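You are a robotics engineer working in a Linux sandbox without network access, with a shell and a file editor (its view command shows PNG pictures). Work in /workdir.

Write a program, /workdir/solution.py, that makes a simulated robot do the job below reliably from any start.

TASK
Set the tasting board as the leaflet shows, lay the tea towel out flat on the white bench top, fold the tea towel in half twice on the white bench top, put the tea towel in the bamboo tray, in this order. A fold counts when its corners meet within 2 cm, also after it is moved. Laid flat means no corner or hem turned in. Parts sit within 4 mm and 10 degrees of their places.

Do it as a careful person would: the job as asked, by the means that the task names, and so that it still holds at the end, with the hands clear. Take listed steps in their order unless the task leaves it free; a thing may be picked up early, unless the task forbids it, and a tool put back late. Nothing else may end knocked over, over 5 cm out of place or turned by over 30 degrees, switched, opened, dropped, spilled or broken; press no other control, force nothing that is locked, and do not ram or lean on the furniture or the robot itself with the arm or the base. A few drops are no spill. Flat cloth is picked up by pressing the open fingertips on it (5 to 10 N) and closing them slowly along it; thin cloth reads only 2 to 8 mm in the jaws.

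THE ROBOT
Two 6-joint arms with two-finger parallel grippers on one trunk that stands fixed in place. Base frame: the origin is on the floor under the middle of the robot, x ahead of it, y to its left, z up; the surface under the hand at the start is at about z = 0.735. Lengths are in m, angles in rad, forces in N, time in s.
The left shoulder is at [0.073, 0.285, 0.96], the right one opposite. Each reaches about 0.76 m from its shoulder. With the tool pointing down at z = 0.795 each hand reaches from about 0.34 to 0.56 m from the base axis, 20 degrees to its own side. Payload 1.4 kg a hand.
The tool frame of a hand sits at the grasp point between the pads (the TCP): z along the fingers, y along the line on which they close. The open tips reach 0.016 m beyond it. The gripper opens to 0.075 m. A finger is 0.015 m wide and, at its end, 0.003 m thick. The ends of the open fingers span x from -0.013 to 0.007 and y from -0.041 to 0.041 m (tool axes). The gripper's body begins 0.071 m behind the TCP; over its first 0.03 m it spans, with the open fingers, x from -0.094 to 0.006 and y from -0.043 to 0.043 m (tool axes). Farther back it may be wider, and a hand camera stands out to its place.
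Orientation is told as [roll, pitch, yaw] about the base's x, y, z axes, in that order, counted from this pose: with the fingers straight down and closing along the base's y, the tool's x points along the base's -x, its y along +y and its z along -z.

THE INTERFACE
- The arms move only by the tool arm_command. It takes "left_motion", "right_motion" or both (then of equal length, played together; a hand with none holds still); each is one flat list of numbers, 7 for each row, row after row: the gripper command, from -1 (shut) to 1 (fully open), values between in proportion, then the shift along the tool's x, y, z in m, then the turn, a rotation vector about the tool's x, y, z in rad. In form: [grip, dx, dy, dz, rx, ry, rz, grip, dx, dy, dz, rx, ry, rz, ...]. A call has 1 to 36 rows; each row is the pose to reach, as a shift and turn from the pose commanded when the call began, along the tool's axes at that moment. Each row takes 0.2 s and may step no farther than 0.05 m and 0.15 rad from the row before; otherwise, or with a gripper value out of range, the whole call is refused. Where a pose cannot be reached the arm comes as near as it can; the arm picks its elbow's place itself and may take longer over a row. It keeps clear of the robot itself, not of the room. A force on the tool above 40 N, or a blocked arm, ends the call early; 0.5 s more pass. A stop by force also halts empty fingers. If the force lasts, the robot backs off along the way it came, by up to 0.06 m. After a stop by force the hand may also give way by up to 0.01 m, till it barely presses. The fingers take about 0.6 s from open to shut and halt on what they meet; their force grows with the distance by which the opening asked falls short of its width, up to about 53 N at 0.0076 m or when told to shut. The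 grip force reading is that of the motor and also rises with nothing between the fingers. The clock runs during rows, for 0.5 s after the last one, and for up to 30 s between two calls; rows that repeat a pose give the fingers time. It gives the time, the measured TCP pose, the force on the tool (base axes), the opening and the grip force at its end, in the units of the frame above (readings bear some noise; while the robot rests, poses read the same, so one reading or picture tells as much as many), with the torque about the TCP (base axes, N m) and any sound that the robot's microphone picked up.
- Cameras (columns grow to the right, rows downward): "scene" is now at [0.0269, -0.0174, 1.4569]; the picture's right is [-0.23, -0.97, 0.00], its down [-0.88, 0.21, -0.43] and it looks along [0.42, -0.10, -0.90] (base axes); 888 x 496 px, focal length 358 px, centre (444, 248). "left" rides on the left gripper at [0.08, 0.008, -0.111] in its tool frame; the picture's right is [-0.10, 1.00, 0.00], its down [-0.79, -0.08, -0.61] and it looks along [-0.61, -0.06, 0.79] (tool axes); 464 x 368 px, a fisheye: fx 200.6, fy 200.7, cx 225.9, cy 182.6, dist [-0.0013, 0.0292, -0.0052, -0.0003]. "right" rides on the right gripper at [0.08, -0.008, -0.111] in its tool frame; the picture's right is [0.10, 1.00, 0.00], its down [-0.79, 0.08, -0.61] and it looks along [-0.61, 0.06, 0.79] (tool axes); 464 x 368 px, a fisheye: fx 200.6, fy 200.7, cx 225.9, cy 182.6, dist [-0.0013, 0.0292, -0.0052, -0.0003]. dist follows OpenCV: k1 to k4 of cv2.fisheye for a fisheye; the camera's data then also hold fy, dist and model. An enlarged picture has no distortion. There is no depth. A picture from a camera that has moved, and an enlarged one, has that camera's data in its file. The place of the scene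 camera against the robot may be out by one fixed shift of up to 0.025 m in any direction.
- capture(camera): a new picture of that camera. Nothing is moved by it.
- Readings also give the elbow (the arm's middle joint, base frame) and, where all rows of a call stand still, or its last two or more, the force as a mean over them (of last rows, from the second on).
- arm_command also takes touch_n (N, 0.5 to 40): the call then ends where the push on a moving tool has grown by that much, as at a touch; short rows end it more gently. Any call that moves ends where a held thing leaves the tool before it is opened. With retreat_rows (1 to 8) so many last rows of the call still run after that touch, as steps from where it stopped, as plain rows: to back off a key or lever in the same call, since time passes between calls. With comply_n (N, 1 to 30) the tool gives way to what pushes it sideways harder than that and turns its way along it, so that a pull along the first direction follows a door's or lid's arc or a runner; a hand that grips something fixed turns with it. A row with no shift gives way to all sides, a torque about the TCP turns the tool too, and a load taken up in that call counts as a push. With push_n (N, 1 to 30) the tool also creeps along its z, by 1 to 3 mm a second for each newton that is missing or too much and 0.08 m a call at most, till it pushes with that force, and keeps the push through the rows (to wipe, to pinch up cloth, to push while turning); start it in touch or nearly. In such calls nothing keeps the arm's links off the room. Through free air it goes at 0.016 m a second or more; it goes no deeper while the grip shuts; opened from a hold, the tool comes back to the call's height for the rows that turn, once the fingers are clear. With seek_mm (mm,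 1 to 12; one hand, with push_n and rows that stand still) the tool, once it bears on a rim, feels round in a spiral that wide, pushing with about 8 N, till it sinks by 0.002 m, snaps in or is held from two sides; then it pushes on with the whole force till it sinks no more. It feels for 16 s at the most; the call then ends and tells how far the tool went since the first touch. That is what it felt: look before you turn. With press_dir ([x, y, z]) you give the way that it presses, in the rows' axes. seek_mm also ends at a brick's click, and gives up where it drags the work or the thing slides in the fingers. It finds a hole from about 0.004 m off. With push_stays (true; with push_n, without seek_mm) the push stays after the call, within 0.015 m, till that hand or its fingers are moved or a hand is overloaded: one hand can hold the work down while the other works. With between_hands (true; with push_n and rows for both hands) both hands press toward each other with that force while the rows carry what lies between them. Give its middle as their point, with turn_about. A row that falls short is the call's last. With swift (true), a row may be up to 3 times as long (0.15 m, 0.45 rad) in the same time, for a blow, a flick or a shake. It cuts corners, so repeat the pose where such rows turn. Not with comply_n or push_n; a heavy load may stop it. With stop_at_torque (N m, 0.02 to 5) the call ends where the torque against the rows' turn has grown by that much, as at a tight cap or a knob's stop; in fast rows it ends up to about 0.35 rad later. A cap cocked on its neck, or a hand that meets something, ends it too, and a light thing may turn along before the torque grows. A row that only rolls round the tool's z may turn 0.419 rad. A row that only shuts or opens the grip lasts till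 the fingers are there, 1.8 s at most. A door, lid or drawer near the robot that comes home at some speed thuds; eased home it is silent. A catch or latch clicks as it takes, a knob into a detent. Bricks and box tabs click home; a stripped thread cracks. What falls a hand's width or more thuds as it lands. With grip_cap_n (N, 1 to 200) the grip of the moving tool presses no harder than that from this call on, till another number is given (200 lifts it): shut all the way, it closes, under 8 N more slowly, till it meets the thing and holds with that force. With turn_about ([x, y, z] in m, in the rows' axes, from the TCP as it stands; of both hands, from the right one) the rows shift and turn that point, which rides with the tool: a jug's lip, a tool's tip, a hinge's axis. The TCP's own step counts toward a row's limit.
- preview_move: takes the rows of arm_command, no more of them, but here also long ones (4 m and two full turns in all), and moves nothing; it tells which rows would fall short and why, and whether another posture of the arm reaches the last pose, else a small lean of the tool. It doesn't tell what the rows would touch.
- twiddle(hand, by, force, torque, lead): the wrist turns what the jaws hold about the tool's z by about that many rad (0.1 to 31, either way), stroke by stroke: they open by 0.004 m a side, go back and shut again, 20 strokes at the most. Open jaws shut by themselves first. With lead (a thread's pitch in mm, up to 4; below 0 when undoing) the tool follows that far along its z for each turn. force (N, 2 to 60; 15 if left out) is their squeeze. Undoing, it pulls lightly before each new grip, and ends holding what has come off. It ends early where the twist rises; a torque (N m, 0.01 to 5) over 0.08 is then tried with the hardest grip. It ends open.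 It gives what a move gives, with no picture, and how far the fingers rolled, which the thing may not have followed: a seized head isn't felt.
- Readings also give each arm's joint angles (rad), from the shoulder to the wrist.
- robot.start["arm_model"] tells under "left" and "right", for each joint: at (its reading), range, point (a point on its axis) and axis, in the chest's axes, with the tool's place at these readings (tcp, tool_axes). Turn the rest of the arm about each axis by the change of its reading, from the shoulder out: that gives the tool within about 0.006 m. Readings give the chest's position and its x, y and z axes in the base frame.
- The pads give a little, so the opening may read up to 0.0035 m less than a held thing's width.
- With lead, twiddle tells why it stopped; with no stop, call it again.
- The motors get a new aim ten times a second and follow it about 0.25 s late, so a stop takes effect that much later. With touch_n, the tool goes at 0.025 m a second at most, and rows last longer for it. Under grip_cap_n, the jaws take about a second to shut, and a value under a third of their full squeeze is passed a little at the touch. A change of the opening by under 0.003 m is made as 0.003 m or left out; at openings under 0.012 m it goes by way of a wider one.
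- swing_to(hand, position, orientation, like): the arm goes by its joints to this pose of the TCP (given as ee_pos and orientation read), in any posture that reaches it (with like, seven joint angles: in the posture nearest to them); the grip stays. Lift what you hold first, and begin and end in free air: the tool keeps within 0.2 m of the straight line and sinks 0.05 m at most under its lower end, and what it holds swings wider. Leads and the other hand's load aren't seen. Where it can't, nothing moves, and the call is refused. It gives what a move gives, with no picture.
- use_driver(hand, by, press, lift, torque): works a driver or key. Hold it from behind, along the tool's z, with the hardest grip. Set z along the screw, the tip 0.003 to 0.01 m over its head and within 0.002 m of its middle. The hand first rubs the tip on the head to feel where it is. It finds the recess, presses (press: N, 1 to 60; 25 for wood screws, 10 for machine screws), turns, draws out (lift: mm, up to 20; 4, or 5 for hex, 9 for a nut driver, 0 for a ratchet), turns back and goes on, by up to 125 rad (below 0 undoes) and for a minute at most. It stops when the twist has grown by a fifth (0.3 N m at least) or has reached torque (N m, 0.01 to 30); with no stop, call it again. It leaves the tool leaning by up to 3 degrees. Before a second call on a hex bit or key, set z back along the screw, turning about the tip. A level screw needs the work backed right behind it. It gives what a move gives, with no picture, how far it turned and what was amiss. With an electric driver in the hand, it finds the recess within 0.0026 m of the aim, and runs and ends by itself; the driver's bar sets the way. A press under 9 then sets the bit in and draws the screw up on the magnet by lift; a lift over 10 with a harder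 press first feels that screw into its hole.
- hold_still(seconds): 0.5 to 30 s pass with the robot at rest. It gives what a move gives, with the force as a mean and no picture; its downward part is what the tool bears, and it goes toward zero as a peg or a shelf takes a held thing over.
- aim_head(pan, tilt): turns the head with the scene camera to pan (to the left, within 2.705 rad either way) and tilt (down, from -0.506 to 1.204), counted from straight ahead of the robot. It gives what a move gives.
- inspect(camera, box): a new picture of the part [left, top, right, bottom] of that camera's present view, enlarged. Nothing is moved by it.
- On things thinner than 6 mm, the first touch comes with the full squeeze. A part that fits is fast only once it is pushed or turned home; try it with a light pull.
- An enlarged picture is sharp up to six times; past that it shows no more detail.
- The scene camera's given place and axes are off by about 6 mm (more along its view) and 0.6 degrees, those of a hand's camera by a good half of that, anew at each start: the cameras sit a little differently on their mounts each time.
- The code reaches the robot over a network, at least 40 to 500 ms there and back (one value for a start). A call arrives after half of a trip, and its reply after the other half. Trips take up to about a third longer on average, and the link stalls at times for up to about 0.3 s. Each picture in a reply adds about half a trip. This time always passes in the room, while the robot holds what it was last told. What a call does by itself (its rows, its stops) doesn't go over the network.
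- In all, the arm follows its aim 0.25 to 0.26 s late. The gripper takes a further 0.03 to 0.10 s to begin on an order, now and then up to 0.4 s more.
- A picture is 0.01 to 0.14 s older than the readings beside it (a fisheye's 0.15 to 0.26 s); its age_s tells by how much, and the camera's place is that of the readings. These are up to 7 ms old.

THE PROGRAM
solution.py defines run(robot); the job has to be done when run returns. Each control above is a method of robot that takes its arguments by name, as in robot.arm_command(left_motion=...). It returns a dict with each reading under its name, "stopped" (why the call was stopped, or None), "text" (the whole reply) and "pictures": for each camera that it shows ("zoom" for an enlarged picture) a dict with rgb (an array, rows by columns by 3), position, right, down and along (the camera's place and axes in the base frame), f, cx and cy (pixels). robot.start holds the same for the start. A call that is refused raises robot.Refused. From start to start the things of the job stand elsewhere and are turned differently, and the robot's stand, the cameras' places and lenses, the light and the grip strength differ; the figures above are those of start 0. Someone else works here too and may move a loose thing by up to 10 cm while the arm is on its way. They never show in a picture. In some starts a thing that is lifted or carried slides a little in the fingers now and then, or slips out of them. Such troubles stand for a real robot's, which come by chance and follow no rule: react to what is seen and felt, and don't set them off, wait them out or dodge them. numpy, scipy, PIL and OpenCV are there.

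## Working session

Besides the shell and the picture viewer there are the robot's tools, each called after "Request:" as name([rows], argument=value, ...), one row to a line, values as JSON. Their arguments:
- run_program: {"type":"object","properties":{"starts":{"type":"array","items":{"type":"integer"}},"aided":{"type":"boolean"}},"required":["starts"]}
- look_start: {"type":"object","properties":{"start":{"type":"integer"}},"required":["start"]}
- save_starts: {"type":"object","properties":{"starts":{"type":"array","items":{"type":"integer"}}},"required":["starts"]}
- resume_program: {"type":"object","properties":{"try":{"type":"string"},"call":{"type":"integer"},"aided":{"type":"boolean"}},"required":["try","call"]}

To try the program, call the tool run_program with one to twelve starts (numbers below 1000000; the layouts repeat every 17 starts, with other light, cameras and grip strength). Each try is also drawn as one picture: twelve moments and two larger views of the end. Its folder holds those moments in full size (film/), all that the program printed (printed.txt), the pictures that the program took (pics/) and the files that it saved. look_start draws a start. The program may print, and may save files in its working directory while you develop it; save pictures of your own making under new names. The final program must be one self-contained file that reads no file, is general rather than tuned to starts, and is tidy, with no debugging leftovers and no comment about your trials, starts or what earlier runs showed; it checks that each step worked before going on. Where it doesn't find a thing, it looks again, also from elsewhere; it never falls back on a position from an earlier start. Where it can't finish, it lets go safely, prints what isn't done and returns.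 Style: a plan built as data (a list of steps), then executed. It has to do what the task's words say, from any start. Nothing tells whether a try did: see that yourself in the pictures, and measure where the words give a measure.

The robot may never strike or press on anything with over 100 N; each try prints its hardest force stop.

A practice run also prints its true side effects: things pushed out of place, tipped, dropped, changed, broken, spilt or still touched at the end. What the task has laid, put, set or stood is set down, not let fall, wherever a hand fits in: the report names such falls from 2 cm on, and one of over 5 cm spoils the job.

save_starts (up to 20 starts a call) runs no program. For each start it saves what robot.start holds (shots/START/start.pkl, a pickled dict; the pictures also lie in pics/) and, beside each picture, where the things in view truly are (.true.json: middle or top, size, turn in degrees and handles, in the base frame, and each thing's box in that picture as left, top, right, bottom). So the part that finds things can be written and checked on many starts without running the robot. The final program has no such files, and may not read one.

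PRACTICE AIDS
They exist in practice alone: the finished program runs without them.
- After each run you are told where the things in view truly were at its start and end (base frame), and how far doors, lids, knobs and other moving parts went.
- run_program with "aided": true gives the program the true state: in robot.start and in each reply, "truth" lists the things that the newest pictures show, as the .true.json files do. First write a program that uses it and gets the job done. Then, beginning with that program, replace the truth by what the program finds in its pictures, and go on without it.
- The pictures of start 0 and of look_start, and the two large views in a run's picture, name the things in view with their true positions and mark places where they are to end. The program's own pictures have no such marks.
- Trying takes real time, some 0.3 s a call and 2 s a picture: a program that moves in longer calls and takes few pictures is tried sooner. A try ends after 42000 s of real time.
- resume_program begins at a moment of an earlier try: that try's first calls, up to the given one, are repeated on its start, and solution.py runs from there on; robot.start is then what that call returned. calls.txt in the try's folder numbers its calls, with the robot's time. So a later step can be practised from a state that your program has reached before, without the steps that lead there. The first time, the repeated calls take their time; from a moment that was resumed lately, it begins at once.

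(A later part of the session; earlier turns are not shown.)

```bash
cd /workdir; cat src/i_hands.py src/j_towel.py
```

```text
# ---------------------------------------------------------------- holding cloth

PINCH_FORCE, LAYER = 7.0, 0.0018

# A place to pinch: the spot between the fingertips, the way from the inner finger to the outer one, the opening.
Nip = namedtuple("Nip", "spot way opening")
Pinch = namedtuple("Pinch", "ease nip tool")


def tips_at(point, R):
    """The tool's pose with the lowest edge of its fingertips at a point."""
    return Pose(np.asarray(point, float) - tips_of(Pose(np.zeros(3), R)), R)


def tips_of(pose):
    return pose([0.0065 * np.clip(-4 * pose.R[2, 0], -1, 1), 0, TIP])


def hands_gap(a, b, balls):
    """How near two hands in these poses come to each other."""
    balls = balls[::2]
    return (norm(a(balls[:, :3])[:, None] - b(balls[:, :3])) - balls[:, 3:] - balls[:, 3]).min()


def pinch_options(job, room, hand, nip, leeway):
    """The ways for a hand to pinch, with its closing line turned by up to leeway, the best first."""
    balls, options = hand_balls(nip.opening), []
    turns = np.linspace(-leeway, leeway, 2 * math.ceil(leeway / 0.3) + 1)
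    for half, turn, lean in itertools.product((0, np.pi), turns, LEANS):
        yaw = wrap(bearing(nip.way) + np.pi / 2 + half + turn)
        tool = tips_at(at(nip.spot, BENCH_Z + 0.001), tool_axes(yaw, lean))
        reach = min(job.rig.slack(hand, tool), job.rig.slack(hand, tool.shifted(0.05 * UP)) + 0.15) / 0.6
        clear = room.gap(tool, balls) / 0.012 if reach > 0 else 0.0
        if clear > 0.1:
            cost = 0.4 * lean ** 2 + 0.2 * (turn / leeway) ** 2 + 0.12 * abs(wrap(yaw - facing_out(hand, nip.spot)))
            options.append(Pinch(min(reach, clear, 1.0) - cost, nip._replace(way=heading(bearing(nip.way) + turn)), tool))
    return sorted(options, key=lambda option: -option.ease)


def plan_pinches(job, nips, leeway):
    """The best pinches at these nips (by hand) that leave the hands room for each other; None if there are none."""
    room, balls = Room(job.blocks()), hand_balls(max(nip.opening for nip in nips.values()))
    options = [pinch_options(job, room, hand, nip, leeway)[:24] for hand, nip in nips.items()]
    for choice in sorted(itertools.product(*options), key=lambda pinches: -sum(each.ease for each in pinches)):
        if len(choice) == 1 or hands_gap(choice[0].tool, choice[1].tool, balls) > 0.03:
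            return dict(zip(nips, choice))
    return None


def ease_of(pinches):
    return min(each.ease for each in pinches.values()) if pinches else -9.0


def sight_cloth(job, hand, cloth, spot, reach, shift):
    """Sets a hand right by the towel's outline round a spot, as both cameras see it."""
    view, edge, known = job.hand_view(hand), cloth.edge_near(spot, reach), upright(at(spot, cloth.chart.z))
    fit = fit_pose([view], lambda eye, _: [edge], known, [*shift, 0.004, 0.004, 0.015], [0.014, 0.009, 0.005, 0.003],
                   [job.finger_mask(hand, view)], near=0.002)
    dbg("cloth seen", hand, (fit.pose.p - known.p) * 1e3, np.degrees(rotvec(fit.pose.R)), fit.share)
    if fit.share > 0.45:
        job.rig.register(hand, [view], fit.pose, known)


def tune(job, hand):
    """Has a hand look at the tray or the board, unless it has been set right by one of them."""
    if hand in job.sighted:
        return
    slab = min((slab for slab in (job.tray, job.board) if slab), key=lambda s: norm((s.p - shoulder(hand))[:2]))
    yaw = facing_out(hand, slab.p)
    pose = Pose(at(slab.p[:2] - 0.06 * heading(yaw), 0.87), tool_axes(yaw, 0.1))
    job.come_to({hand: drawn_in(job.rig, hand, pose, 0.4)}, 0.05)
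    view = job.hand_view(hand)
    if slab is job.tray:
        job.sight_tray(hand, view)
    else:
        job.sight_board(hand, view, job.on_board())


def pinch(job, cloth, pinches, reach, layers=1):
    """Presses the open fingertips on the towel and shuts them."""
    rig = job.rig
    opening = max(each.nip.opening for each in pinches.values())
    job.come_to({hand: drawn_in(rig, hand, each.tool.shifted(0.04 * UP), 0.05) for hand, each in pinches.items()}, opening)
    for hand, each in pinches.items():
        sight_cloth(job, hand, cloth, each.nip.spot, reach, [0.007, 0.007, 0.003])
    astray = dict(pinches)
    for attempt in range(3):
        ways = {hand: [rig.pose(hand).shifted(0.015 * UP)] * (attempt > 0) + [each.tool.shifted(0.016 * UP), each.tool]
                for hand, each in astray.items()}
        rig.move(ways, pace=0.012, force=-V["force"] * UP)
        for hand, each in list(astray.items()):
            sunk = each.tool.p[2] + 0.001 * (layers - 1) - rig.pose(hand).p[2]
            rig.offset[hand] = rig.offset[hand] + sunk * UP
            sight_cloth(job, hand, cloth, each.nip.spot, reach, [0.005, 0.005, 0.0005])
            dbg("pressed", hand, sunk * 1e3, (rig.pose(hand).p - each.tool.p) * 1e3, rig.state[hand + "_contact_force"])
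            if norm((rig.pose(hand).p - each.tool.p)[:2]) < 0.004:
                del astray[hand]
        if not astray:
            break
    dbg("TRUE", "pressed")
    shares = np.arange(1, V["rows"] + 1) / V["rows"]
    rig.play({hand: [(rig.aim[hand].shifted(-V["anchor"] * share * opening / 2 * at(each.nip.way, 0)), (1 - share) * opening)
                     for share in shares] for hand, each in pinches.items()}, grip_cap_n=200)
    rig.grip(pinches, 0.0, rows=2)
    dbg("TRUE", "shut")
    haul(job, {hand: [rig.pose(hand).shifted(0.015 * UP)] for hand in pinches}, pace=0.008)
    dbg("TRUE", "lifted")


def haul(job, ways, **options):
    """Moves hands that hold the towel, and checks that they still do."""
    rig = job.rig
    for _ in range(4):
        stop = None
        try:
            rig.move(ways, **options)
        except Stopped as stopped:
            stop = stopped
            dbg("haul stopped", str(stop))
        if min(rig.width(hand) for hand in ways) < 0.35 * LAYER:
            raise Trouble("the fingers don't hold the towel")
        if stop is None:
            return
        if "left the" not in str(stop):
            break
        hand, way = next(iter(ways.items()))
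        passed = np.argmin([norm(pose.p - rig.pose(hand).p) for pose in way])
        ways = {hand: way[min(passed + 1, len(way) - 1):] for hand, way in ways.items()}
    raise stop


def cloth_pose(job, hand, point, R):
    """A pose that has the fingertips at a point, with axes as like R as the arm can have them."""
    rig, body, balls = job.rig, Room(ROBOT_BLOCKS), hand_balls(0.01)
    axis, best = -at(across(heading(facing_out(hand, point))), 0), (np.inf, None)
    for cost, tilt, turn in CLOTH_POSE_TRIALS:
        if cost >= best[0]:
            break
        pose = tips_at(point, rot(axis * tilt) @ rot(UP * turn) @ R)
        cost += 3 * max(0.5 - rig.slack(hand, pose), 0)
        if cost < best[0]:
            low = (pose(balls[:, :3])[:, 2] - balls[:, 3])[balls[:, 2] < -0.04].min()
            cost += 150 * (max(0.012 - body.gap(pose, balls), 0) + max(TRAY_RIM_Z + 0.005 - low, 0))
            best = min(best, (cost, pose), key=lambda option: option[0])
    return best[1]


CLOTH_POSE_TRIALS = sorted((abs(tilt) + 2 * abs(turn), tilt, turn)
                           for tilt in np.arange(-6, 14) * 0.1 for turn in np.arange(-6, 7) * 0.25)


def along(job, points, axes):
    """Ways (by hand) for fingertips that go through points, with axes like these."""
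    return {hand: [cloth_pose(job, hand, point, axes[hand]) for point in points[hand]] for hand in points}


def trail(goal, way, length, drag):
    """The points through which held cloth of a length is laid down so that it trails, ending at the goal."""
    return [goal - at(way, 0) * (length + drag) * share + UP * rise * length
            for share, rise in ((1, 1.12), (0.93, 0.97), (0.7, 0.66), (0.45, 0.36), (0.2, 0.1), (0.06, 0.035), (0, 0))]


def release(job, slides, opening):
    """Opens the fingers as they slide on, and lifts them clear."""
    rig = job.rig
    rig.move({hand: [rig.pose(hand).shifted(at(slide, 0))] for hand, slide in slides.items()}, opening, pace=0.008)
    rig.grip(slides, opening, rows=2)
    dbg("TRUE", "opened")
    rig.move({hand: [drawn_in(rig, hand, rig.pose(hand).shifted(0.06 * UP), 0.02)] for hand in slides}, pace=0.02)
# ---------------------------------------------------------------- spreading, folding and putting away the towel

SQUARE = np.array([[-1, -1], [1, -1], [1, 1], [-1, 1]])  # near right, far right, far left, near left


def look_at_towel(job, layers=1):
    view = job.survey()
    points = cloth_points(view, job.bench)
    close = job.rig.zoom("scene", view, np.concatenate([points + 0.03 * way for way in (*np.eye(3), *-np.eye(3))]))
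    dbg("TRUE", "look")
    return Cloth(close, points, BENCH_Z + 0.001 * layers)


def choose_place(job):
    """The pose for the flat towel that has the most room round it and its corners in easy reach."""
    room, half = Room(job.blocks()), TOWEL_SIDE / 2
    rim = np.concatenate([np.linspace(a, b, 6, endpoint=False) for a, b in zip(SQUARE, np.roll(SQUARE, -1, 0))]) * half
    run_up = np.linspace([half + 0.05, -half], [half + 0.05, half], 6)

    def cost(place):
        border, corners = place(lifted(rim, 0.0)), place(lifted(SQUARE * half, 0.0))
        reach = norm((corners - [shoulder(hand) for hand in ("right", "right", "left", "left")])[:, :2])
        shortfalls = [0.08 - room.distance(border).min(), 0.04 - room.distance(place(lifted(run_up, 0.0))).min(),
                      0.06 + beyond_edge(job.bench, BENCH_HALF, corners).max(), 0.3 - corners[:, 0].min(),
                      reach.max() - 0.52, 0.1 * abs(place.yaw)]
        return np.maximum(shortfalls, 0) ** 2 @ [1.5, 0.5, 2, 1, 1, 1]

    return min((upright([x, y, BENCH_Z], yaw) for x in np.arange(0.36, 0.52, 0.01) for y in np.arange(-0.2, 0.4, 0.015)
                for yaw in np.arange(-4, 5) * 0.1), key=cost)


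def corner_nip(point, along_edge, along_side, style):
    """The nip at a corner, from the directions of the edge that is to be held and of the other one."""
    first, second, angle, opening = style
    way = -unit(math.cos(angle) * along_edge + math.sin(angle) * along_side)
    return Nip(point + first * along_edge + second * along_side, way, opening)


def pair_worth(cloth, a, b):
    """How likely two corners, b next along the outline from a, are the ends of one hem."""
    apart = norm(a.point - b.point)
    length = min(apart / TOWEL_SIDE, 1.0) if apart < 1.12 * TOWEL_SIDE else 0.3
    return (a.trust + 0.1) * (b.trust + 0.1) * length / (1 + min(cloth.bow(a, b) / 0.04, 1.5))


def choose_corners(job, cloth, doubt):
    """Pinches at the two corners that promise to open the towel most; doubt mixes the choice up."""
    corners = [corner._replace(trust=corner.trust * math.exp(doubt * job.chance.normal())) for corner in cloth.corners()]
    pairs = sorted(itertools.permutations(corners, 2), key=lambda pair: -pair_worth(cloth, *pair))
    best = (0.0, None)
    for a, b in pairs[:10]:
        worth = pair_worth(cloth, a, b)
        if worth < best[0]:
            break
        clean = min(a.trust, b.trust) > 0.55 and cloth.bow(a, b) < 0.012
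        nips = [corner_nip(a.point, a.ahead, a.back, V["lay_nip"] if clean else V["heap_nip"]),
                corner_nip(b.point, b.back, b.ahead, V["lay_nip"] if clean else V["heap_nip"])]
        for hands in itertools.permutations(SIDES):
            turn = wrap(bearing(nips[hands.index("left")].spot - nips[hands.index("right")].spot) - np.pi / 2)
            pinches = plan_pinches(job, dict(zip(hands, nips)), 0.3 if clean else 0.9) if abs(turn) < 1.75 else None
            if pinches:
                merit = worth * np.clip(ease_of(pinches) + 0.5 - 0.25 * abs(turn), 0.05, 1.0)
                best = max(best, (merit, pinches, a.trust, b.trust, clean), key=lambda option: option[0])
    if best[1] is None:
        raise Trouble("no two corners of the towel are in reach")
    dbg("pair", best[0], *best[2:], *[(h, p.nip.spot.round(3).tolist(), round(tool_yaw(p.tool), 2), round(p.ease, 2)) for h, p in best[1].items()])
    return best[1]


def hang_and_lay(job, cloth, pinches):
    """Lifts the towel by two corners, stretches it between them and trails it down onto its place."""
    rig, place = job.rig, job.place
    pinch(job, cloth, pinches, 0.07)
    tips = {hand: tips_of(rig.pose(hand)) for hand in SIDES}
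    edge, middle = (tips["left"] - tips["right"])[:2], (tips["left"] + tips["right"]) / 2
    way = place.R[:, 0] * np.sign(cross(edge, cloth.middle - middle[:2]))
    turn = wrap(bearing(place.R[:, 1]) - bearing(edge))
    axes = {hand: rot(UP * turn) @ tool_axes(tool_yaw(pinches[hand].tool), 0.1) for hand in SIDES}

    def side_by_side(middles, apart):
        return along(job, {hand: [p + side * apart / 2 * place.R[:, 1] for p in middles] for hand, side in SIDES.items()}, axes)

    high = at(place.p, BENCH_Z + 1.08 * TOWEL_SIDE)
    ways = {hand: [] for hand in SIDES}
    for hand, side in SIDES.items():
        for share, rise in ((0.1, 0.2), (0.4, 0.5), (0.7, 0.8), (1.0, 1.0)):
            spin = rot(UP * turn * share)
            point = at(middle + share * (high - middle), middle[2] + rise * (high - middle)[2]) + side / 2 * spin @ at(edge, 0)
            ways[hand].append(cloth_pose(job, hand, point, spin @ pinches[hand].tool.R))
    haul(job, ways)
    apart = norm(edge)
    for wanted in np.arange(apart + 0.015, 1.4 * TOWEL_SIDE, 0.02):
        axes = {hand: way[-1].R for hand, way in ways.items()}
        haul(job, side_by_side([high], wanted), pace=0.01)
        apart = norm(tips_of(rig.pose("left")) - tips_of(rig.pose("right")))
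        dbg("stretch", wanted, apart, rig.width("left"), rig.width("right"))
        if wanted - apart > 0.012:
            break
    dbg("TRUE", "hung")
    axes = {hand: rot(UP * turn) @ tool_axes(tool_yaw(pinches[hand].tool), 0.1) for hand in SIDES}
    goal = place.p + way * (TOWEL_SIDE / 2 - 0.01) + 0.004 * UP
    ways = side_by_side(trail(goal, way, TOWEL_SIDE, V["drag"]), apart)
    dbg("lay", way, np.degrees(turn), [[round(float(rig.slack(h, p)), 1) for p in w] for h, w in ways.items()])
    haul(job, {hand: way[:1] for hand, way in ways.items()})
    rig.grip(SIDES, 0.0, rows=3)
    haul(job, {hand: way[1:] for hand, way in ways.items()}, pace=0.025)
    dbg("TRUE", "laid")
    release(job, {hand: V["lay_slide"] * rot(UP * turn) @ at(pinches[hand].nip.way, 0) for hand in SIDES}, 0.036)


def lies_flat(cloth):
    quad = cloth.quad()
    sides, diagonals = sides_of(quad), norm(quad[:2] - quad[2:])
    dbg("flat?", cloth.area, sides, diagonals, cloth.misses(quad))
    return (np.all(np.abs(sides - TOWEL_SIDE) < 0.03) and np.ptp(sides) < 0.018 and np.ptp(diagonals) < 0.025
            and cloth.misses(quad).max() < 0.013 and cloth.area > 0.96 * sides[:2].prod())


def in_order(job, quad):
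    """A rectangle's corners from the near right one on."""
    return np.roll(quad, -np.argmin(quad @ (job.place.R[:2, 0] + job.place.R[:2, 1])), 0)


def spread(job):
    """Lays the towel out flat."""
    job.survey()
    for hand in SIDES:
        tune(job, hand)
    for attempt in range(V["rounds"] + 1):
        cloth = look_at_towel(job)
        job.place = choose_place(job)
        if lies_flat(cloth):
            job.flat, job.folds = in_order(job, cloth.quad()), []
            return
        if attempt < V["rounds"]:
            hang_and_lay(job, cloth, choose_corners(job, cloth, 0.15 * max(attempt - 2, 0)))
    raise Trouble("the towel doesn't come out flat")


def fold_over(job, cloth, pinches, goals, layers):
    """Carries the pinched edge over to its goals (by hand) and lets it go there."""
    rig = job.rig
    pinch(job, cloth, pinches, 0.1, layers)
    points = {}
    for hand in pinches:
        start, goal = at(tips_of(rig.pose(hand)), BENCH_Z), at(goals[hand], BENCH_Z)
        points[hand] = [start + share * (goal - start) + UP * (0.012 + rise * V["arch"] * norm(goal - start))
                        for share, rise in ((0.06, 0.3), (0.25, 0.8), (0.5, 1.0), (0.75, 0.7), (0.92, 0.22))]
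    axes = {hand: tool_axes(tool_yaw(each.tool), V["end_lean"]) for hand, each in pinches.items()}
    haul(job, along(job, points, axes), pace=0.025)
    for hand in pinches:
        sight_cloth(job, hand, cloth, goals[hand], 0.06, [0.005, 0.005, 0.002])
    height = BENCH_Z + 0.003 + 0.002 * layers
    haul(job, along(job, {hand: [at(goals[hand], height + 0.012), at(goals[hand], height)] for hand in pinches}, axes), pace=0.008)
    for hand in pinches:
        job.hand_view(hand)
        dbg("at goal", hand, (tips_of(rig.pose(hand)) - at(goals[hand], height)) * 1e3)
    dbg("TRUE", "folded")
    way = unit(sum(goals[hand] - each.nip.spot for hand, each in pinches.items()))
    release(job, {hand: V["fold_slide"] * way for hand in pinches}, 0.03)
    job.folds.append(way)


def fold_once(job):
    cloth = look_at_towel(job)
    near_right, far_right, far_left, near_left = in_order(job, cloth.quad())
    ends = {"left": (far_left, near_left, far_right, near_right), "right": (far_right, near_right, far_left, near_left)}
    nips, goals = {}, {}
    for hand, (a, b, c, d) in ends.items():
        if V["outward"]:
            a, b, c, d = b, a, d, c
        nips[hand] = corner_nip(a, unit(c - a), unit(b - a), V["fold_nip"])
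        goals[hand] = b + V["fold_to"][0] * unit(d - b) + V["fold_to"][1] * unit(a - b)
    pinches = plan_pinches(job, nips, 0.15)
    if not pinches:
        raise Trouble("the towel's corners are out of reach")
    fold_over(job, cloth, pinches, goals, 1)
    cloth = look_at_towel(job, 2)
    dbg("FOLD1", sides_of(in_order(job, cloth.quad())), sides_of(in_order(job, cloth.box())), cloth.misses(cloth.quad()))


def fold_again(job):
    cloth = look_at_towel(job, 2)
    near_right, far_right, far_left, near_left = in_order(job, cloth.quad())
    if job.folds[0] @ (far_right - near_right) > 0:
        near_right, far_right, far_left, near_left = far_right, near_right, near_left, far_left
    ends = [(near_left, near_right, far_left, far_right), (far_left, far_right, near_left, near_right)]
    if V["from_right"]:
        ends = [(b, a, d, c) for a, b, c, d in ends]
    nips = [corner_nip(a, unit(c - a), unit(b - a), V["second_nip"]) for a, b, c, d in ends]
    goals = [b + V["second_to"][0] * unit(d - b) + V["second_to"][1] * unit(a - b) for a, b, c, d in ends]
    choices = list(itertools.permutations(SIDES)) if V["both"] else [("left",), ("right",)]
    pinches = max((plan_pinches(job, dict(zip(hands, nips)), 0.15) for hands in choices), key=ease_of)
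    if not pinches:
        raise Trouble("the towel's end is out of reach")
    dbg("second", *[(h, round(tool_yaw(p.tool), 2), round(p.ease, 2)) for h, p in pinches.items()])
    fold_over(job, cloth, pinches, dict(zip(pinches, goals)), 2)
    cloth = look_at_towel(job, 4)
    dbg("FOLD2", sides_of(in_order(job, cloth.quad())), sides_of(in_order(job, cloth.box())), cloth.misses(cloth.quad()))


def put_in_tray(job):
    rig, hand = job.rig, "left"
    cloth = look_at_towel(job, 4)
    quad, (first, second) = cloth.quad(), job.folds
    middle, side = quad.mean(0), sides_of(quad).mean()
    out, inset, opening = {"spine": -second, "open": second, "corner": unit(first + second)}[V["take"]], *V["take_nip"]
    reach = (quad @ out).max() - middle @ out if V["take"] == "corner" else np.sort(quad @ out)[2:].mean() - middle @ out
    nip = Nip(middle + (reach - inset) * out, out if V["take_across"] else across(out), opening)
    pinches = plan_pinches(job, {hand: nip}, 0.15)
    if not pinches:
        raise Trouble("the folded towel is out of reach")
    tool, options = pinches[hand].tool, []
    for quarter in range(4):
        turn = wrap(job.tray.yaw + quarter * np.pi / 2 - bearing(quad[1] - quad[0]))
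        way = heading(bearing(out) + turn)
        goal = at(job.tray.p[:2] + (reach - inset) * way, TRAY_FLOOR_Z + 0.01)
        R = tool_axes(tool_yaw(tool) + turn, 0.1)
        options.append((min(rig.slack(hand, tips_at(goal, R)), 0.7) - 0.3 * abs(turn), goal, way, R))
    _, goal, way, R = max(options, key=lambda option: option[0])
    pinch(job, cloth, pinches, 0.1, 4)
    length = 2 * reach - inset
    start, points = tips_of(rig.pose(hand)), trail(goal, way, length, 0.0)
    up = at(start - 0.6 * length * at(out, 0), BENCH_Z + length + 0.055)
    haul(job, along(job, {hand: [start + 0.4 * (up - start), up]}, {hand: tool.R}), pace=0.025)
    dbg("TRUE", "up")
    haul(job, along(job, {hand: [at(points[0], up[2])]}, {hand: R}), pace=0.025)
    rig.grip([hand], 0.0, rows=3)
    job.hand_view(hand)
    haul(job, along(job, {hand: points}, {hand: R}), pace=0.015)
    dbg("TRUE", "down")
    release(job, {hand: np.zeros(2)}, 0.03)
    look_at_towel(job, 4)


def put_cloth_down(job, hands):
    """Lowers whatever these hands still hold of the towel onto the bench, and lets it go."""
    rig = job.rig
    holding = [hand for hand in hands if rig.width(hand) > 0.35 * LAYER and rig.pose(hand).p[2] > BENCH_Z + 0.05]
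    if len(holding) == 1:
        empty = OTHER[holding[0]]
        rig.grip([empty], 0.036)
        rig.move({empty: way_round(rig, empty, rig.pose(empty), parked(empty))})
    if holding:
        tips = {hand: tips_of(rig.pose(hand)) for hand in holding}
        middle = sum(tips.values()) / len(tips)
        over = at(job.place.p + 0.07 * job.place.R[:, 0], max(middle[2], BENCH_Z + 0.1))
        down = at(job.place.p - 0.1 * job.place.R[:, 0], BENCH_Z + 0.025)
        points = {hand: [p + at(tip - middle, 0) for p in (over, (over + down) / 2, down)] for hand, tip in tips.items()}
        rig.move(along(job, points, {hand: tool_axes(tool_yaw(rig.pose(hand)), 0.1) for hand in holding}))
    release(job, {hand: np.zeros(2) for hand in holding or hands}, 0.036)
```

```bash
cd /workdir; cat src/a_base.py src/b_arm.py src/d_space.py
```

```text
"""Sets the tasting board, then spreads, folds and puts away the tea towel."""
import contextlib
import itertools
import math
import re
from collections import namedtuple

import cv2
import numpy as np
from scipy import ndimage
from scipy.spatial.transform import Rotation

# ---------------------------------------------------------------- geometry

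UP = np.array([0.0, 0.0, 1.0])
TOOL_DOWN = np.diag([-1.0, 1.0, -1.0])
BENCH_Z = 0.735


class Trouble(Exception):
    """A step can't go on as it is."""


class Pose(namedtuple("Pose", "p R")):
    """A place and axes; a @ b chains two poses, a(points) maps points."""

    def __matmul__(self, other):
        return Pose(self.p + self.R @ other.p, self.R @ other.R)

    def __call__(self, points):
        return np.asarray(points, float) @ self.R.T + self.p

    def inverse(self):
        return Pose(-self.R.T @ self.p, self.R.T)

    def shifted(self, by):
        return Pose(self.p + by, self.R)

    def at_height(self, z):
        return Pose(at(self.p, z), self.R)

    def toward(self, other, share):
        return Pose(self.p + share * (other.p - self.p), self.R @ rot(share * rotvec(self.R.T @ other.R)))

    @property
    def yaw(self):
        return bearing(self.R[:, 0])


def norm(v):
    return np.linalg.norm(v, axis=-1)


def unit(v):
    v = np.asarray(v, float)
    return v / np.maximum(norm(v), 1e-12)[..., None]


def at(xy, z):
    return np.array([xy[0], xy[1], z], float)


def lifted(xy, z):
    xy = np.asarray(xy, float)[..., :2]
    return np.concatenate([xy, np.broadcast_to(z, xy.shape[:-1])[..., None]], -1)


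def rot(v):
    return cv2.Rodrigues(np.asarray(v, float))[0]


def rotvec(R):
    return Rotation.from_matrix(R).as_rotvec()


def turn_between(a, b):
    """The smallest rotation that takes direction a to direction b."""
    axis = np.cross(a, b)
    return rot(unit(axis) * math.atan2(norm(axis), a @ b))


def wrap(angle):
    return (angle + np.pi) % (2 * np.pi) - np.pi


def heading(angle):
    return np.stack([np.cos(angle), np.sin(angle)], -1)


def bearing(v):
    return math.atan2(v[1], v[0])


def across(v):
    return np.array([-v[1], v[0]])


def upright(p, yaw=0.0):
    return Pose(np.asarray(p, float), rot(UP * yaw))


def tool_axes(yaw, lean=0.0, roll=0.0):
    """Fingers down, then leaning forward toward the heading yaw."""
    return rot(UP * yaw) @ rot([0, -lean, 0]) @ rot([roll, 0, 0]) @ TOOL_DOWN


def floats(values):
    return [float(v) for v in values]
# ---------------------------------------------------------------- the arms

SIDES = {"left": 1.0, "right": -1.0}
OTHER = {"left": "right", "right": "left"}
JOINT_LOW = np.array([-2.583, -1.536, 0.035, -1.536, 0.035, -2.059])
JOINT_HIGH = np.array([3.019, 2.059, 3.054, 1.536, 3.107, 2.059])
JOINT_STIFFNESS = np.array([80.0, 80.0, 80.0, 10.0, 10.0, 10.0])
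JOINT_DRAG = np.array([0.004, 0.013, 0.011, 0.007, 0.006, 0.006])  # how far friction holds a joint back
UPPER_ARM, FOREARM, FOREARM_BEND = 0.264, math.hypot(0.06, 0.245), math.atan2(0.06, 0.245)
FULL_OPENING, TIP = 0.075, 0.016


def shoulder(hand):
    return np.array([0.06, 0.3 * SIDES[hand], 0.96])


def joints_for(hand, pose):
    """The elbow-up joint angles for a pose of the tool; out of reach, those of the stretched arm."""
    side, x, z = SIDES[hand], pose.R[:, 0], pose.R[:, 2]
    wrist = pose.p - 0.1664 * z - 0.044 * x - shoulder(hand)
    swing = bearing(wrist)
    c, s = math.cos(swing), math.sin(swing)
    pitch = math.atan2(z[0] * c + z[1] * s, z[2]) % (2 * math.pi)
    out = wrist[0] * c + wrist[1] * s - 0.074 * math.sin(pitch) - 0.02
    up = wrist[2] - 0.074 * math.cos(pitch)
    cosine = (out * out + up * up - UPPER_ARM ** 2 - FOREARM ** 2) / (2 * UPPER_ARM * FOREARM)
    bend = math.acos(min(max(cosine, -1), 1))
    lift = math.atan2(out, up) - math.atan2(FOREARM * math.sin(bend), UPPER_ARM + FOREARM * math.cos(bend))
    elbow = bend + FOREARM_BEND
    axis = np.array([c * math.cos(pitch), s * math.cos(pitch), -math.sin(pitch)])
    return np.array([-side * swing, lift, elbow, wrap(pitch - lift - elbow),
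                     math.acos(min(max(side * (z[0] * s - z[1] * c), -1), 1)),
                     side * math.atan2(axis @ pose.R[:, 1], axis @ x)])


def slack(hand, pose):
    """How easily an arm takes a pose: 0 at the end of its reach or of a joint's range, 1 and more with ease."""
    q = joints_for(hand, pose)
    spare = (UPPER_ARM + FOREARM) * (1 - math.cos((q[2] - FOREARM_BEND) / 2))
    return min((q - JOINT_LOW).min() / 0.2, (JOINT_HIGH - q).min() / 0.2, (spare - 0.004) / 0.03)


def arm_at(hand, q):
    """The tool's pose, the joints' places and the joints' axes at these angles."""
    s = SIDES[hand]
    points = np.array([[0.06, 0.3 * s, 0.92], [0.08, 0.3 * s, 0.96], [0.08, 0.3 * s, 1.224], [0.02, 0.3 * s, 1.469],
                       [0.02, 0.3 * s, 1.543], [0.02, 0.3 * s, 1.543], [0.064, 0.1336 * s, 1.543]])
    axes = np.array([[0, 0, -s], [0, 1, 0], [0, 1, 0], [0, 1, 0], [-s, 0, 0], [0, 1, 0]])
    R = np.array([[1, 0, 0], [0, 0, -s], [0, s, 0]])
    for j in range(6):
        turn = rot(axes[j] * q[j])
        points[j + 1:] = (points[j + 1:] - points[j]) @ turn.T + points[j]
        axes[j + 1:] = axes[j + 1:] @ turn.T
        R = turn @ R
    return Pose(points[6], R), points[:6], axes


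def wrist_axes(hand, pose):
    """The directions about which the wrist's three joints turn the tool."""
    z = pose.R[:, 2]
    pitch = at(across(heading(bearing(pose([-0.044, 0, -0.1664]) - shoulder(hand)))), 0)
    return np.array([pitch, unit(np.cross(pitch, z)), z])


def wind_up(hand, q, force):
    """The joints' extra lead that makes the tool press with this force."""
    tool, points, axes = arm_at(hand, q)
    return np.cross(axes, tool.p - points) @ force / JOINT_STIFFNESS


def rows_between(a, b, pace, turn):
    return max(1, math.ceil(norm(b.p - a.p) / pace), math.ceil(norm(rotvec(a.R.T @ b.R)) / turn))


class Stopped(Trouble):
    """The robot ended a move early."""


class Rig:
    """The robot, with moves that make up for the friction in its soft joints and for its readings' errors.

    Poses are as the scene camera has the room; readings and aims are as the robot has them."""

    def __init__(self, robot):
        self.robot = robot
        self.state = dict(robot.start)
        self.aim = {hand: self.reading(hand) for hand in SIDES}
        self.opening = {hand: self.width(hand) for hand in SIDES}
        self.drag = {hand: np.zeros(6) for hand in SIDES}
        self.offset = {hand: np.zeros(3) for hand in SIDES}
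        self.twist = {hand: np.zeros(3) for hand in SIDES}
        self.friction = {hand: JOINT_DRAG for hand in SIDES}
        self.camera_shift = {camera: np.zeros(3) for camera in ("scene", *SIDES)}

    def call(self, tool, **arguments):
        try:
            reply = getattr(self.robot, tool)(**arguments)
        except self.robot.Refused as refusal:
            raise Trouble(f"{tool} was refused: {refusal}") from None
        self.state.update(reply)
        return reply

    def reading(self, hand):
        turn = Rotation.from_euler("xyz", self.state[hand + "_orientation"]).as_matrix()
        return Pose(np.array(self.state[hand + "_ee_pos"], float), turn @ TOOL_DOWN)

    def wrist_error(self, hand, reading):
        return rot(self.twist[hand] @ wrist_axes(hand, reading))

    def pose(self, hand):
        reading = self.reading(hand)
        return Pose(reading.p + self.offset[hand], self.wrist_error(hand, reading) @ reading.R)

    def as_read(self, hand, pose):
        reading = pose
        for _ in range(2):
            reading = Pose(pose.p - self.offset[hand], self.wrist_error(hand, reading).T @ pose.R)
        return reading

    def slack(self, hand, pose):
        return slack(hand, self.as_read(hand, pose))

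    def width(self, hand):
        return self.state[hand + "_gripper_width"]

    def elbow_up(self, hand):
        """Whether the arm stands in the posture that the moves here reckon with."""
        angles = np.delete(self.state[hand + "_joint angles"], 2)
        return np.abs(angles - joints_for(hand, self.reading(hand))).max() < 0.15

    def lead(self, hand):
        return joints_for(hand, self.aim[hand]) - joints_for(hand, self.reading(hand))

    def view(self, camera, picture, white=None):
        view = View(picture, white, self.camera_shift[camera])
        if camera in SIDES:
            view.pose = self.pose(camera) @ self.reading(camera).inverse() @ view.pose
        return view

    def look(self, camera):
        if camera in SIDES:
            self.call("hold_still", seconds=0.5)
        return self.view(camera, self.call("capture", camera=camera)["pictures"][camera])

    def zoom(self, camera, view, points):
        reply = self.call("inspect", camera=camera, box=view.box_round(points))
        return self.view(camera, reply["pictures"]["zoom"], view.white)

    def shift_camera(self, camera, views, by):
        """Corrects a camera's given place, for these views and from now on."""
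        self.camera_shift[camera] = self.camera_shift[camera] + views[0].pose.R.T @ by
        for view in views:
            view.pose = view.pose.shifted(by)

    def register(self, hand, views, seen, known):
        """Corrects a hand's pose and its camera's views so that a thing seen by it is where it is known to be."""
        change = known @ seen.inverse()
        tool, reading = change @ self.pose(hand), self.reading(hand)
        self.offset[hand] = tool.p - reading.p
        self.twist[hand] = np.linalg.solve(wrist_axes(hand, reading).T, rotvec(tool.R @ reading.R.T))
        for view in views:
            view.pose = change @ view.pose

    def swing(self, hand, pose):
        pose = self.as_read(hand, pose)
        angles = Rotation.from_matrix(pose.R @ TOOL_DOWN).as_euler("xyz")
        like = np.insert(joints_for(hand, pose), 2, 0.0)
        reply = self.call("swing_to", hand=hand, position=floats(pose.p), orientation=floats(angles), like=floats(like))
        self.aim[hand] = self.reading(hand) if reply["stopped"] else pose
        self.drag[hand] = np.clip(self.lead(hand), -JOINT_DRAG, JOINT_DRAG)
        if reply["stopped"]:
            raise Stopped(reply["stopped"])

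    def play(self, rows, **options):
        """Sends rows of (aim, opening) to one hand or both."""
        for first in range(0, len(next(iter(rows.values()))), 36):
            part = {hand: rows[hand][first:first + 36] for hand in rows}
            motions = {}
            for hand in rows:
                steps = [(self.aim[hand].inverse() @ aim, opening) for aim, opening in part[hand]]
                motions[hand + "_motion"] = floats(
                    v for step, opening in steps
                    for v in (np.clip(2 * opening / FULL_OPENING - 1, -1, 1), *step.p, *rotvec(step.R)))
            reply = self.call("arm_command", **motions, **options)
            short = re.search(r"\w+ hand out of reach[^\n]*", reply["text"])
            for hand in rows:
                self.aim[hand], self.opening[hand] = part[hand][-1]
                if reply["stopped"] or short:
                    self.aim[hand] = self.reading(hand)
            if reply["stopped"] or short:
                raise Stopped(reply["stopped"] or short.group(0))

    def move(self, routes, opening=None, pace=0.03, turn=0.11, force=None):
        """Takes hands from where they are through poses; at the last they press with force, if one is given."""
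        legs = range(max(map(len, routes.values())))
        routes = {hand: [self.reading(hand)] + [self.as_read(hand, way[min(leg, len(way) - 1)]) for leg in legs]
                  for hand, way in routes.items()}
        counts = [max(rows_between(*way[leg:leg + 2], pace, turn) for way in routes.values()) for leg in legs]
        rows = {}
        for hand, way in routes.items():
            poses = [way[leg].toward(way[leg + 1], (k + 1) / counts[leg]) for leg in legs for k in range(counts[leg])]
            q, drag, aims = joints_for(hand, way[0]), self.drag[hand], []
            for pose in poses:
                last, q = q, joints_for(hand, pose)
                drag = np.clip(drag + 8 * (q - last), -JOINT_DRAG, JOINT_DRAG)
                aims.append(self.ahead(hand, pose, drag))
            if force is not None:
                aims.append(self.ahead(hand, poses[-1], drag + wind_up(hand, q, force)))
            self.drag[hand] = drag
            goal = self.opening[hand] if opening is None else opening
            rows[hand] = list(zip(aims, np.linspace(self.opening[hand], goal, len(aims) + 1)[1:]))
        self.play(self.spaced(rows))

    @staticmethod
    def ahead(hand, pose, lead):
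        """The aim that lies ahead of a pose by these joint angles."""
        q = joints_for(hand, pose)
        return arm_at(hand, q + lead)[0] @ (arm_at(hand, q)[0].inverse() @ pose)

    def spaced(self, rows):
        """The rows, with more put in where a step would be too long."""
        result, last = {hand: [] for hand in rows}, {hand: self.aim[hand] for hand in rows}
        for row in zip(*rows.values()):
            count = max(rows_between(last[hand], aim, 0.049, 0.148) for hand, (aim, _) in zip(rows, row))
            for hand, (aim, opening) in zip(rows, row):
                result[hand] += [(last[hand].toward(aim, (k + 1) / count), opening) for k in range(count)]
                last[hand] = aim
        return result

    def settle(self, hand, pose, sink=False):
        """Backs a hand off and brings it down onto a pose close by; with sink, it only goes on down.

        Each joint turns the same way every time, so that its friction and play repeat."""
        pose = self.as_read(hand, pose)
        rise = joints_for(hand, pose.shifted(0.007 * UP)) - joints_for(hand, pose)
        way = np.where(rise < -1e-5, -1.0, 1.0)
        lead, back = -way * self.friction[hand], rise + 0.006 * way
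        if sink:
            aims = [self.ahead(hand, self.reading(hand).toward(pose, share), lead) for share in (0.25, 0.5, 0.75, 1)]
        else:
            leads = [back + 1.5 * way * JOINT_DRAG] * 2 + [lead + share * back for share in (1, 0.6, 0.3, 0)]
            aims = [self.ahead(hand, pose, each) for each in leads]
        self.play(self.spaced({hand: [(aim, self.opening[hand]) for aim in aims]}))
        self.drag[hand] = -way * JOINT_DRAG
        if not sink:
            felt = np.clip(-way * self.lead(hand), -JOINT_DRAG, 3 * JOINT_DRAG)
            self.friction[hand] = 0.35 * self.friction[hand] + 0.65 * felt

    def grip(self, hands, opening, rows=1, **options):
        self.play({hand: [(self.aim[hand], w) for w in np.linspace(self.opening[hand], opening, rows + 1)[1:]]
                   for hand in hands}, **options)
# ---------------------------------------------------------------- room for the hands

# An upright block from the bench to its top, with its corners rounded by a radius that adds to its size.
Block = namedtuple("Block", "pose half radius top")
ROBOT_BLOCKS = [Block(upright([-0.04, 0, 0]), np.array([0.2, 0.425]), 0.0, 0.85),
                *(Block(upright(shoulder(hand)), np.zeros(2), 0.08, 1.05) for hand in SIDES)]


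def hand_balls(opening):
    """Balls (x, y, z, radius) in the tool's axes that stand for the fingers, the gripper and its camera."""
    balls = [(x, side * (opening / 2 + 0.002 + 0.06 * back), TIP - 0.003 - back, 0.003 + 0.06 * back)
             for side in (-1, 1) for back in (0.0, 0.01, 0.02, 0.032, 0.044, 0.056)
             for x in np.linspace(0.003, -0.005 - back, 2 + int(back / 0.012))]
    balls += [(x, side * (opening / 2 + 0.004), -0.047, 0.009) for side in (-1, 1) for x in (-0.072, -0.087)]
    balls += [(x, y, -0.085, 0.016) for x in (-0.08, -0.044, -0.008) for y in (-0.03, 0.0, 0.03)]
    balls += [(-0.044, 0, -0.125, 0.04), (-0.044, 0, -0.175, 0.05), (0.08, 0, -0.111, 0.018), (0.035, 0, -0.135, 0.012)]
    return np.array(balls)


def robot_mask(rig, view):
    """The part of a picture that the robot's base, arms and hands take up."""
    cube = np.array(list(itertools.product((-1, 1), repeat=3)))
    clouds = [cube * [0.165, 0.43, 0.05] + [0, 0, 0.8]]
    for hand in SIDES:
        tool, joints, _ = arm_at(hand, joints_for(hand, rig.reading(hand)))
        links = [*joints[1:5], tool([-0.044, 0, -0.09])]
        clouds += [np.concatenate([a + 0.045 * cube, b + 0.045 * cube]) for a, b in zip(links, links[1:])]
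        clouds += [tool(ball[:3] + ball[3] * cube) for ball in hand_balls(rig.width(hand))]
    return view.covered(clouds, 2)


class Room:
    """Blocks to keep clear of."""

    def __init__(self, blocks):
        self.blocks = list(blocks)
        self.middles = np.array([block.pose.p[:2] for block in self.blocks]).reshape(-1, 1, 2)
        self.axes = np.array([block.pose.R[:2, :2] for block in self.blocks]).reshape(-1, 2, 2)
        self.halves = np.array([block.half for block in self.blocks]).reshape(-1, 1, 2)
        self.radii, self.tops = np.array([block[2:] for block in self.blocks]).reshape(-1, 2).T[..., None]

    def distance(self, points):
        outside = np.abs((points[:, :2] - self.middles) @ self.axes) - self.halves
        beside = norm(np.maximum(outside, 0)) + np.minimum(outside.max(-1), 0) - self.radii
        return np.maximum(beside, points[:, 2] - self.tops).min(0, initial=1.0)

    def gap(self, tool, balls):
        """The least distance of balls that ride on the tool."""
        return (self.distance(tool(balls[:, :3])) - balls[:, 3]).min()


def facing_out(hand, point):
    """The heading from a shoulder to a point."""
    return bearing(np.asarray(point)[:2] - shoulder(hand)[:2])


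def tool_yaw(pose):
    return wrap(bearing(pose.R[:, 1]) - np.pi / 2)


def drawn_in(rig, hand, pose, least=0.2):
    """The pose, brought toward the shoulder (or away from it) as far as it takes for the arm to reach it."""
    inward = -at(heading(facing_out(hand, pose.p)), 0)
    options = (pose.shifted(inward * by) for by in (*np.arange(0, 0.2, 0.005), *np.arange(-0.02, -0.2, -0.02)))
    return next((option for option in options if rig.slack(hand, option) > least), pose)


def way_round(rig, hand, a, b):
    """Poses from a to b round the shoulder, with the wrist turning the way that it can."""
    ends = []
    for pose in (a, b):
        out = facing_out(hand, pose.p)
        ends.append([out, norm((pose.p - shoulder(hand))[:2]), wrap(tool_yaw(pose) - out), pose.p[2]])
    ends = np.array(ends)
    tilts = [Pose(np.zeros(3), rot(-UP * tool_yaw(pose)) @ pose.R) for pose in (a, b)]
    count = max(2, math.ceil(norm(b.p - a.p) / 0.028), math.ceil(norm(rotvec(a.R.T @ b.R)) / 0.1),
                math.ceil(abs(ends[1, 2] - ends[0, 2]) / 0.2))
    way = []
    for share in np.arange(1, count) / count:
        out, radius, turn, z = ends[0] + share * (ends[1] - ends[0])
        place = at(shoulder(hand)[:2] + radius * heading(out), z)
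        way.append(drawn_in(rig, hand, Pose(place, rot(UP * (out + turn)) @ tilts[0].toward(tilts[1], share).R), 0.05))
    return way + [b]


def way_over(rig, hand, b, balls, room, spare=0.014):
    """The lowest way that rises from where the hand is, keeps clear of the room and ends straight over b."""
    a = rig.pose(hand)
    for z in np.arange(max(a.p[2], b.p[2]), max(a.p[2], b.p[2]) + 0.2, 0.005):
        up, over = (drawn_in(rig, hand, pose.at_height(z), 0.02) for pose in (a, b))
        way = way_round(rig, hand, up, over)
        ends = min(room.gap(up, balls), room.gap(over, balls), spare)
        if ends > 0.4 * spare and all(room.gap(pose, balls) >= ends - 0.001 for pose in way):
            break
    return [up, *way]
```

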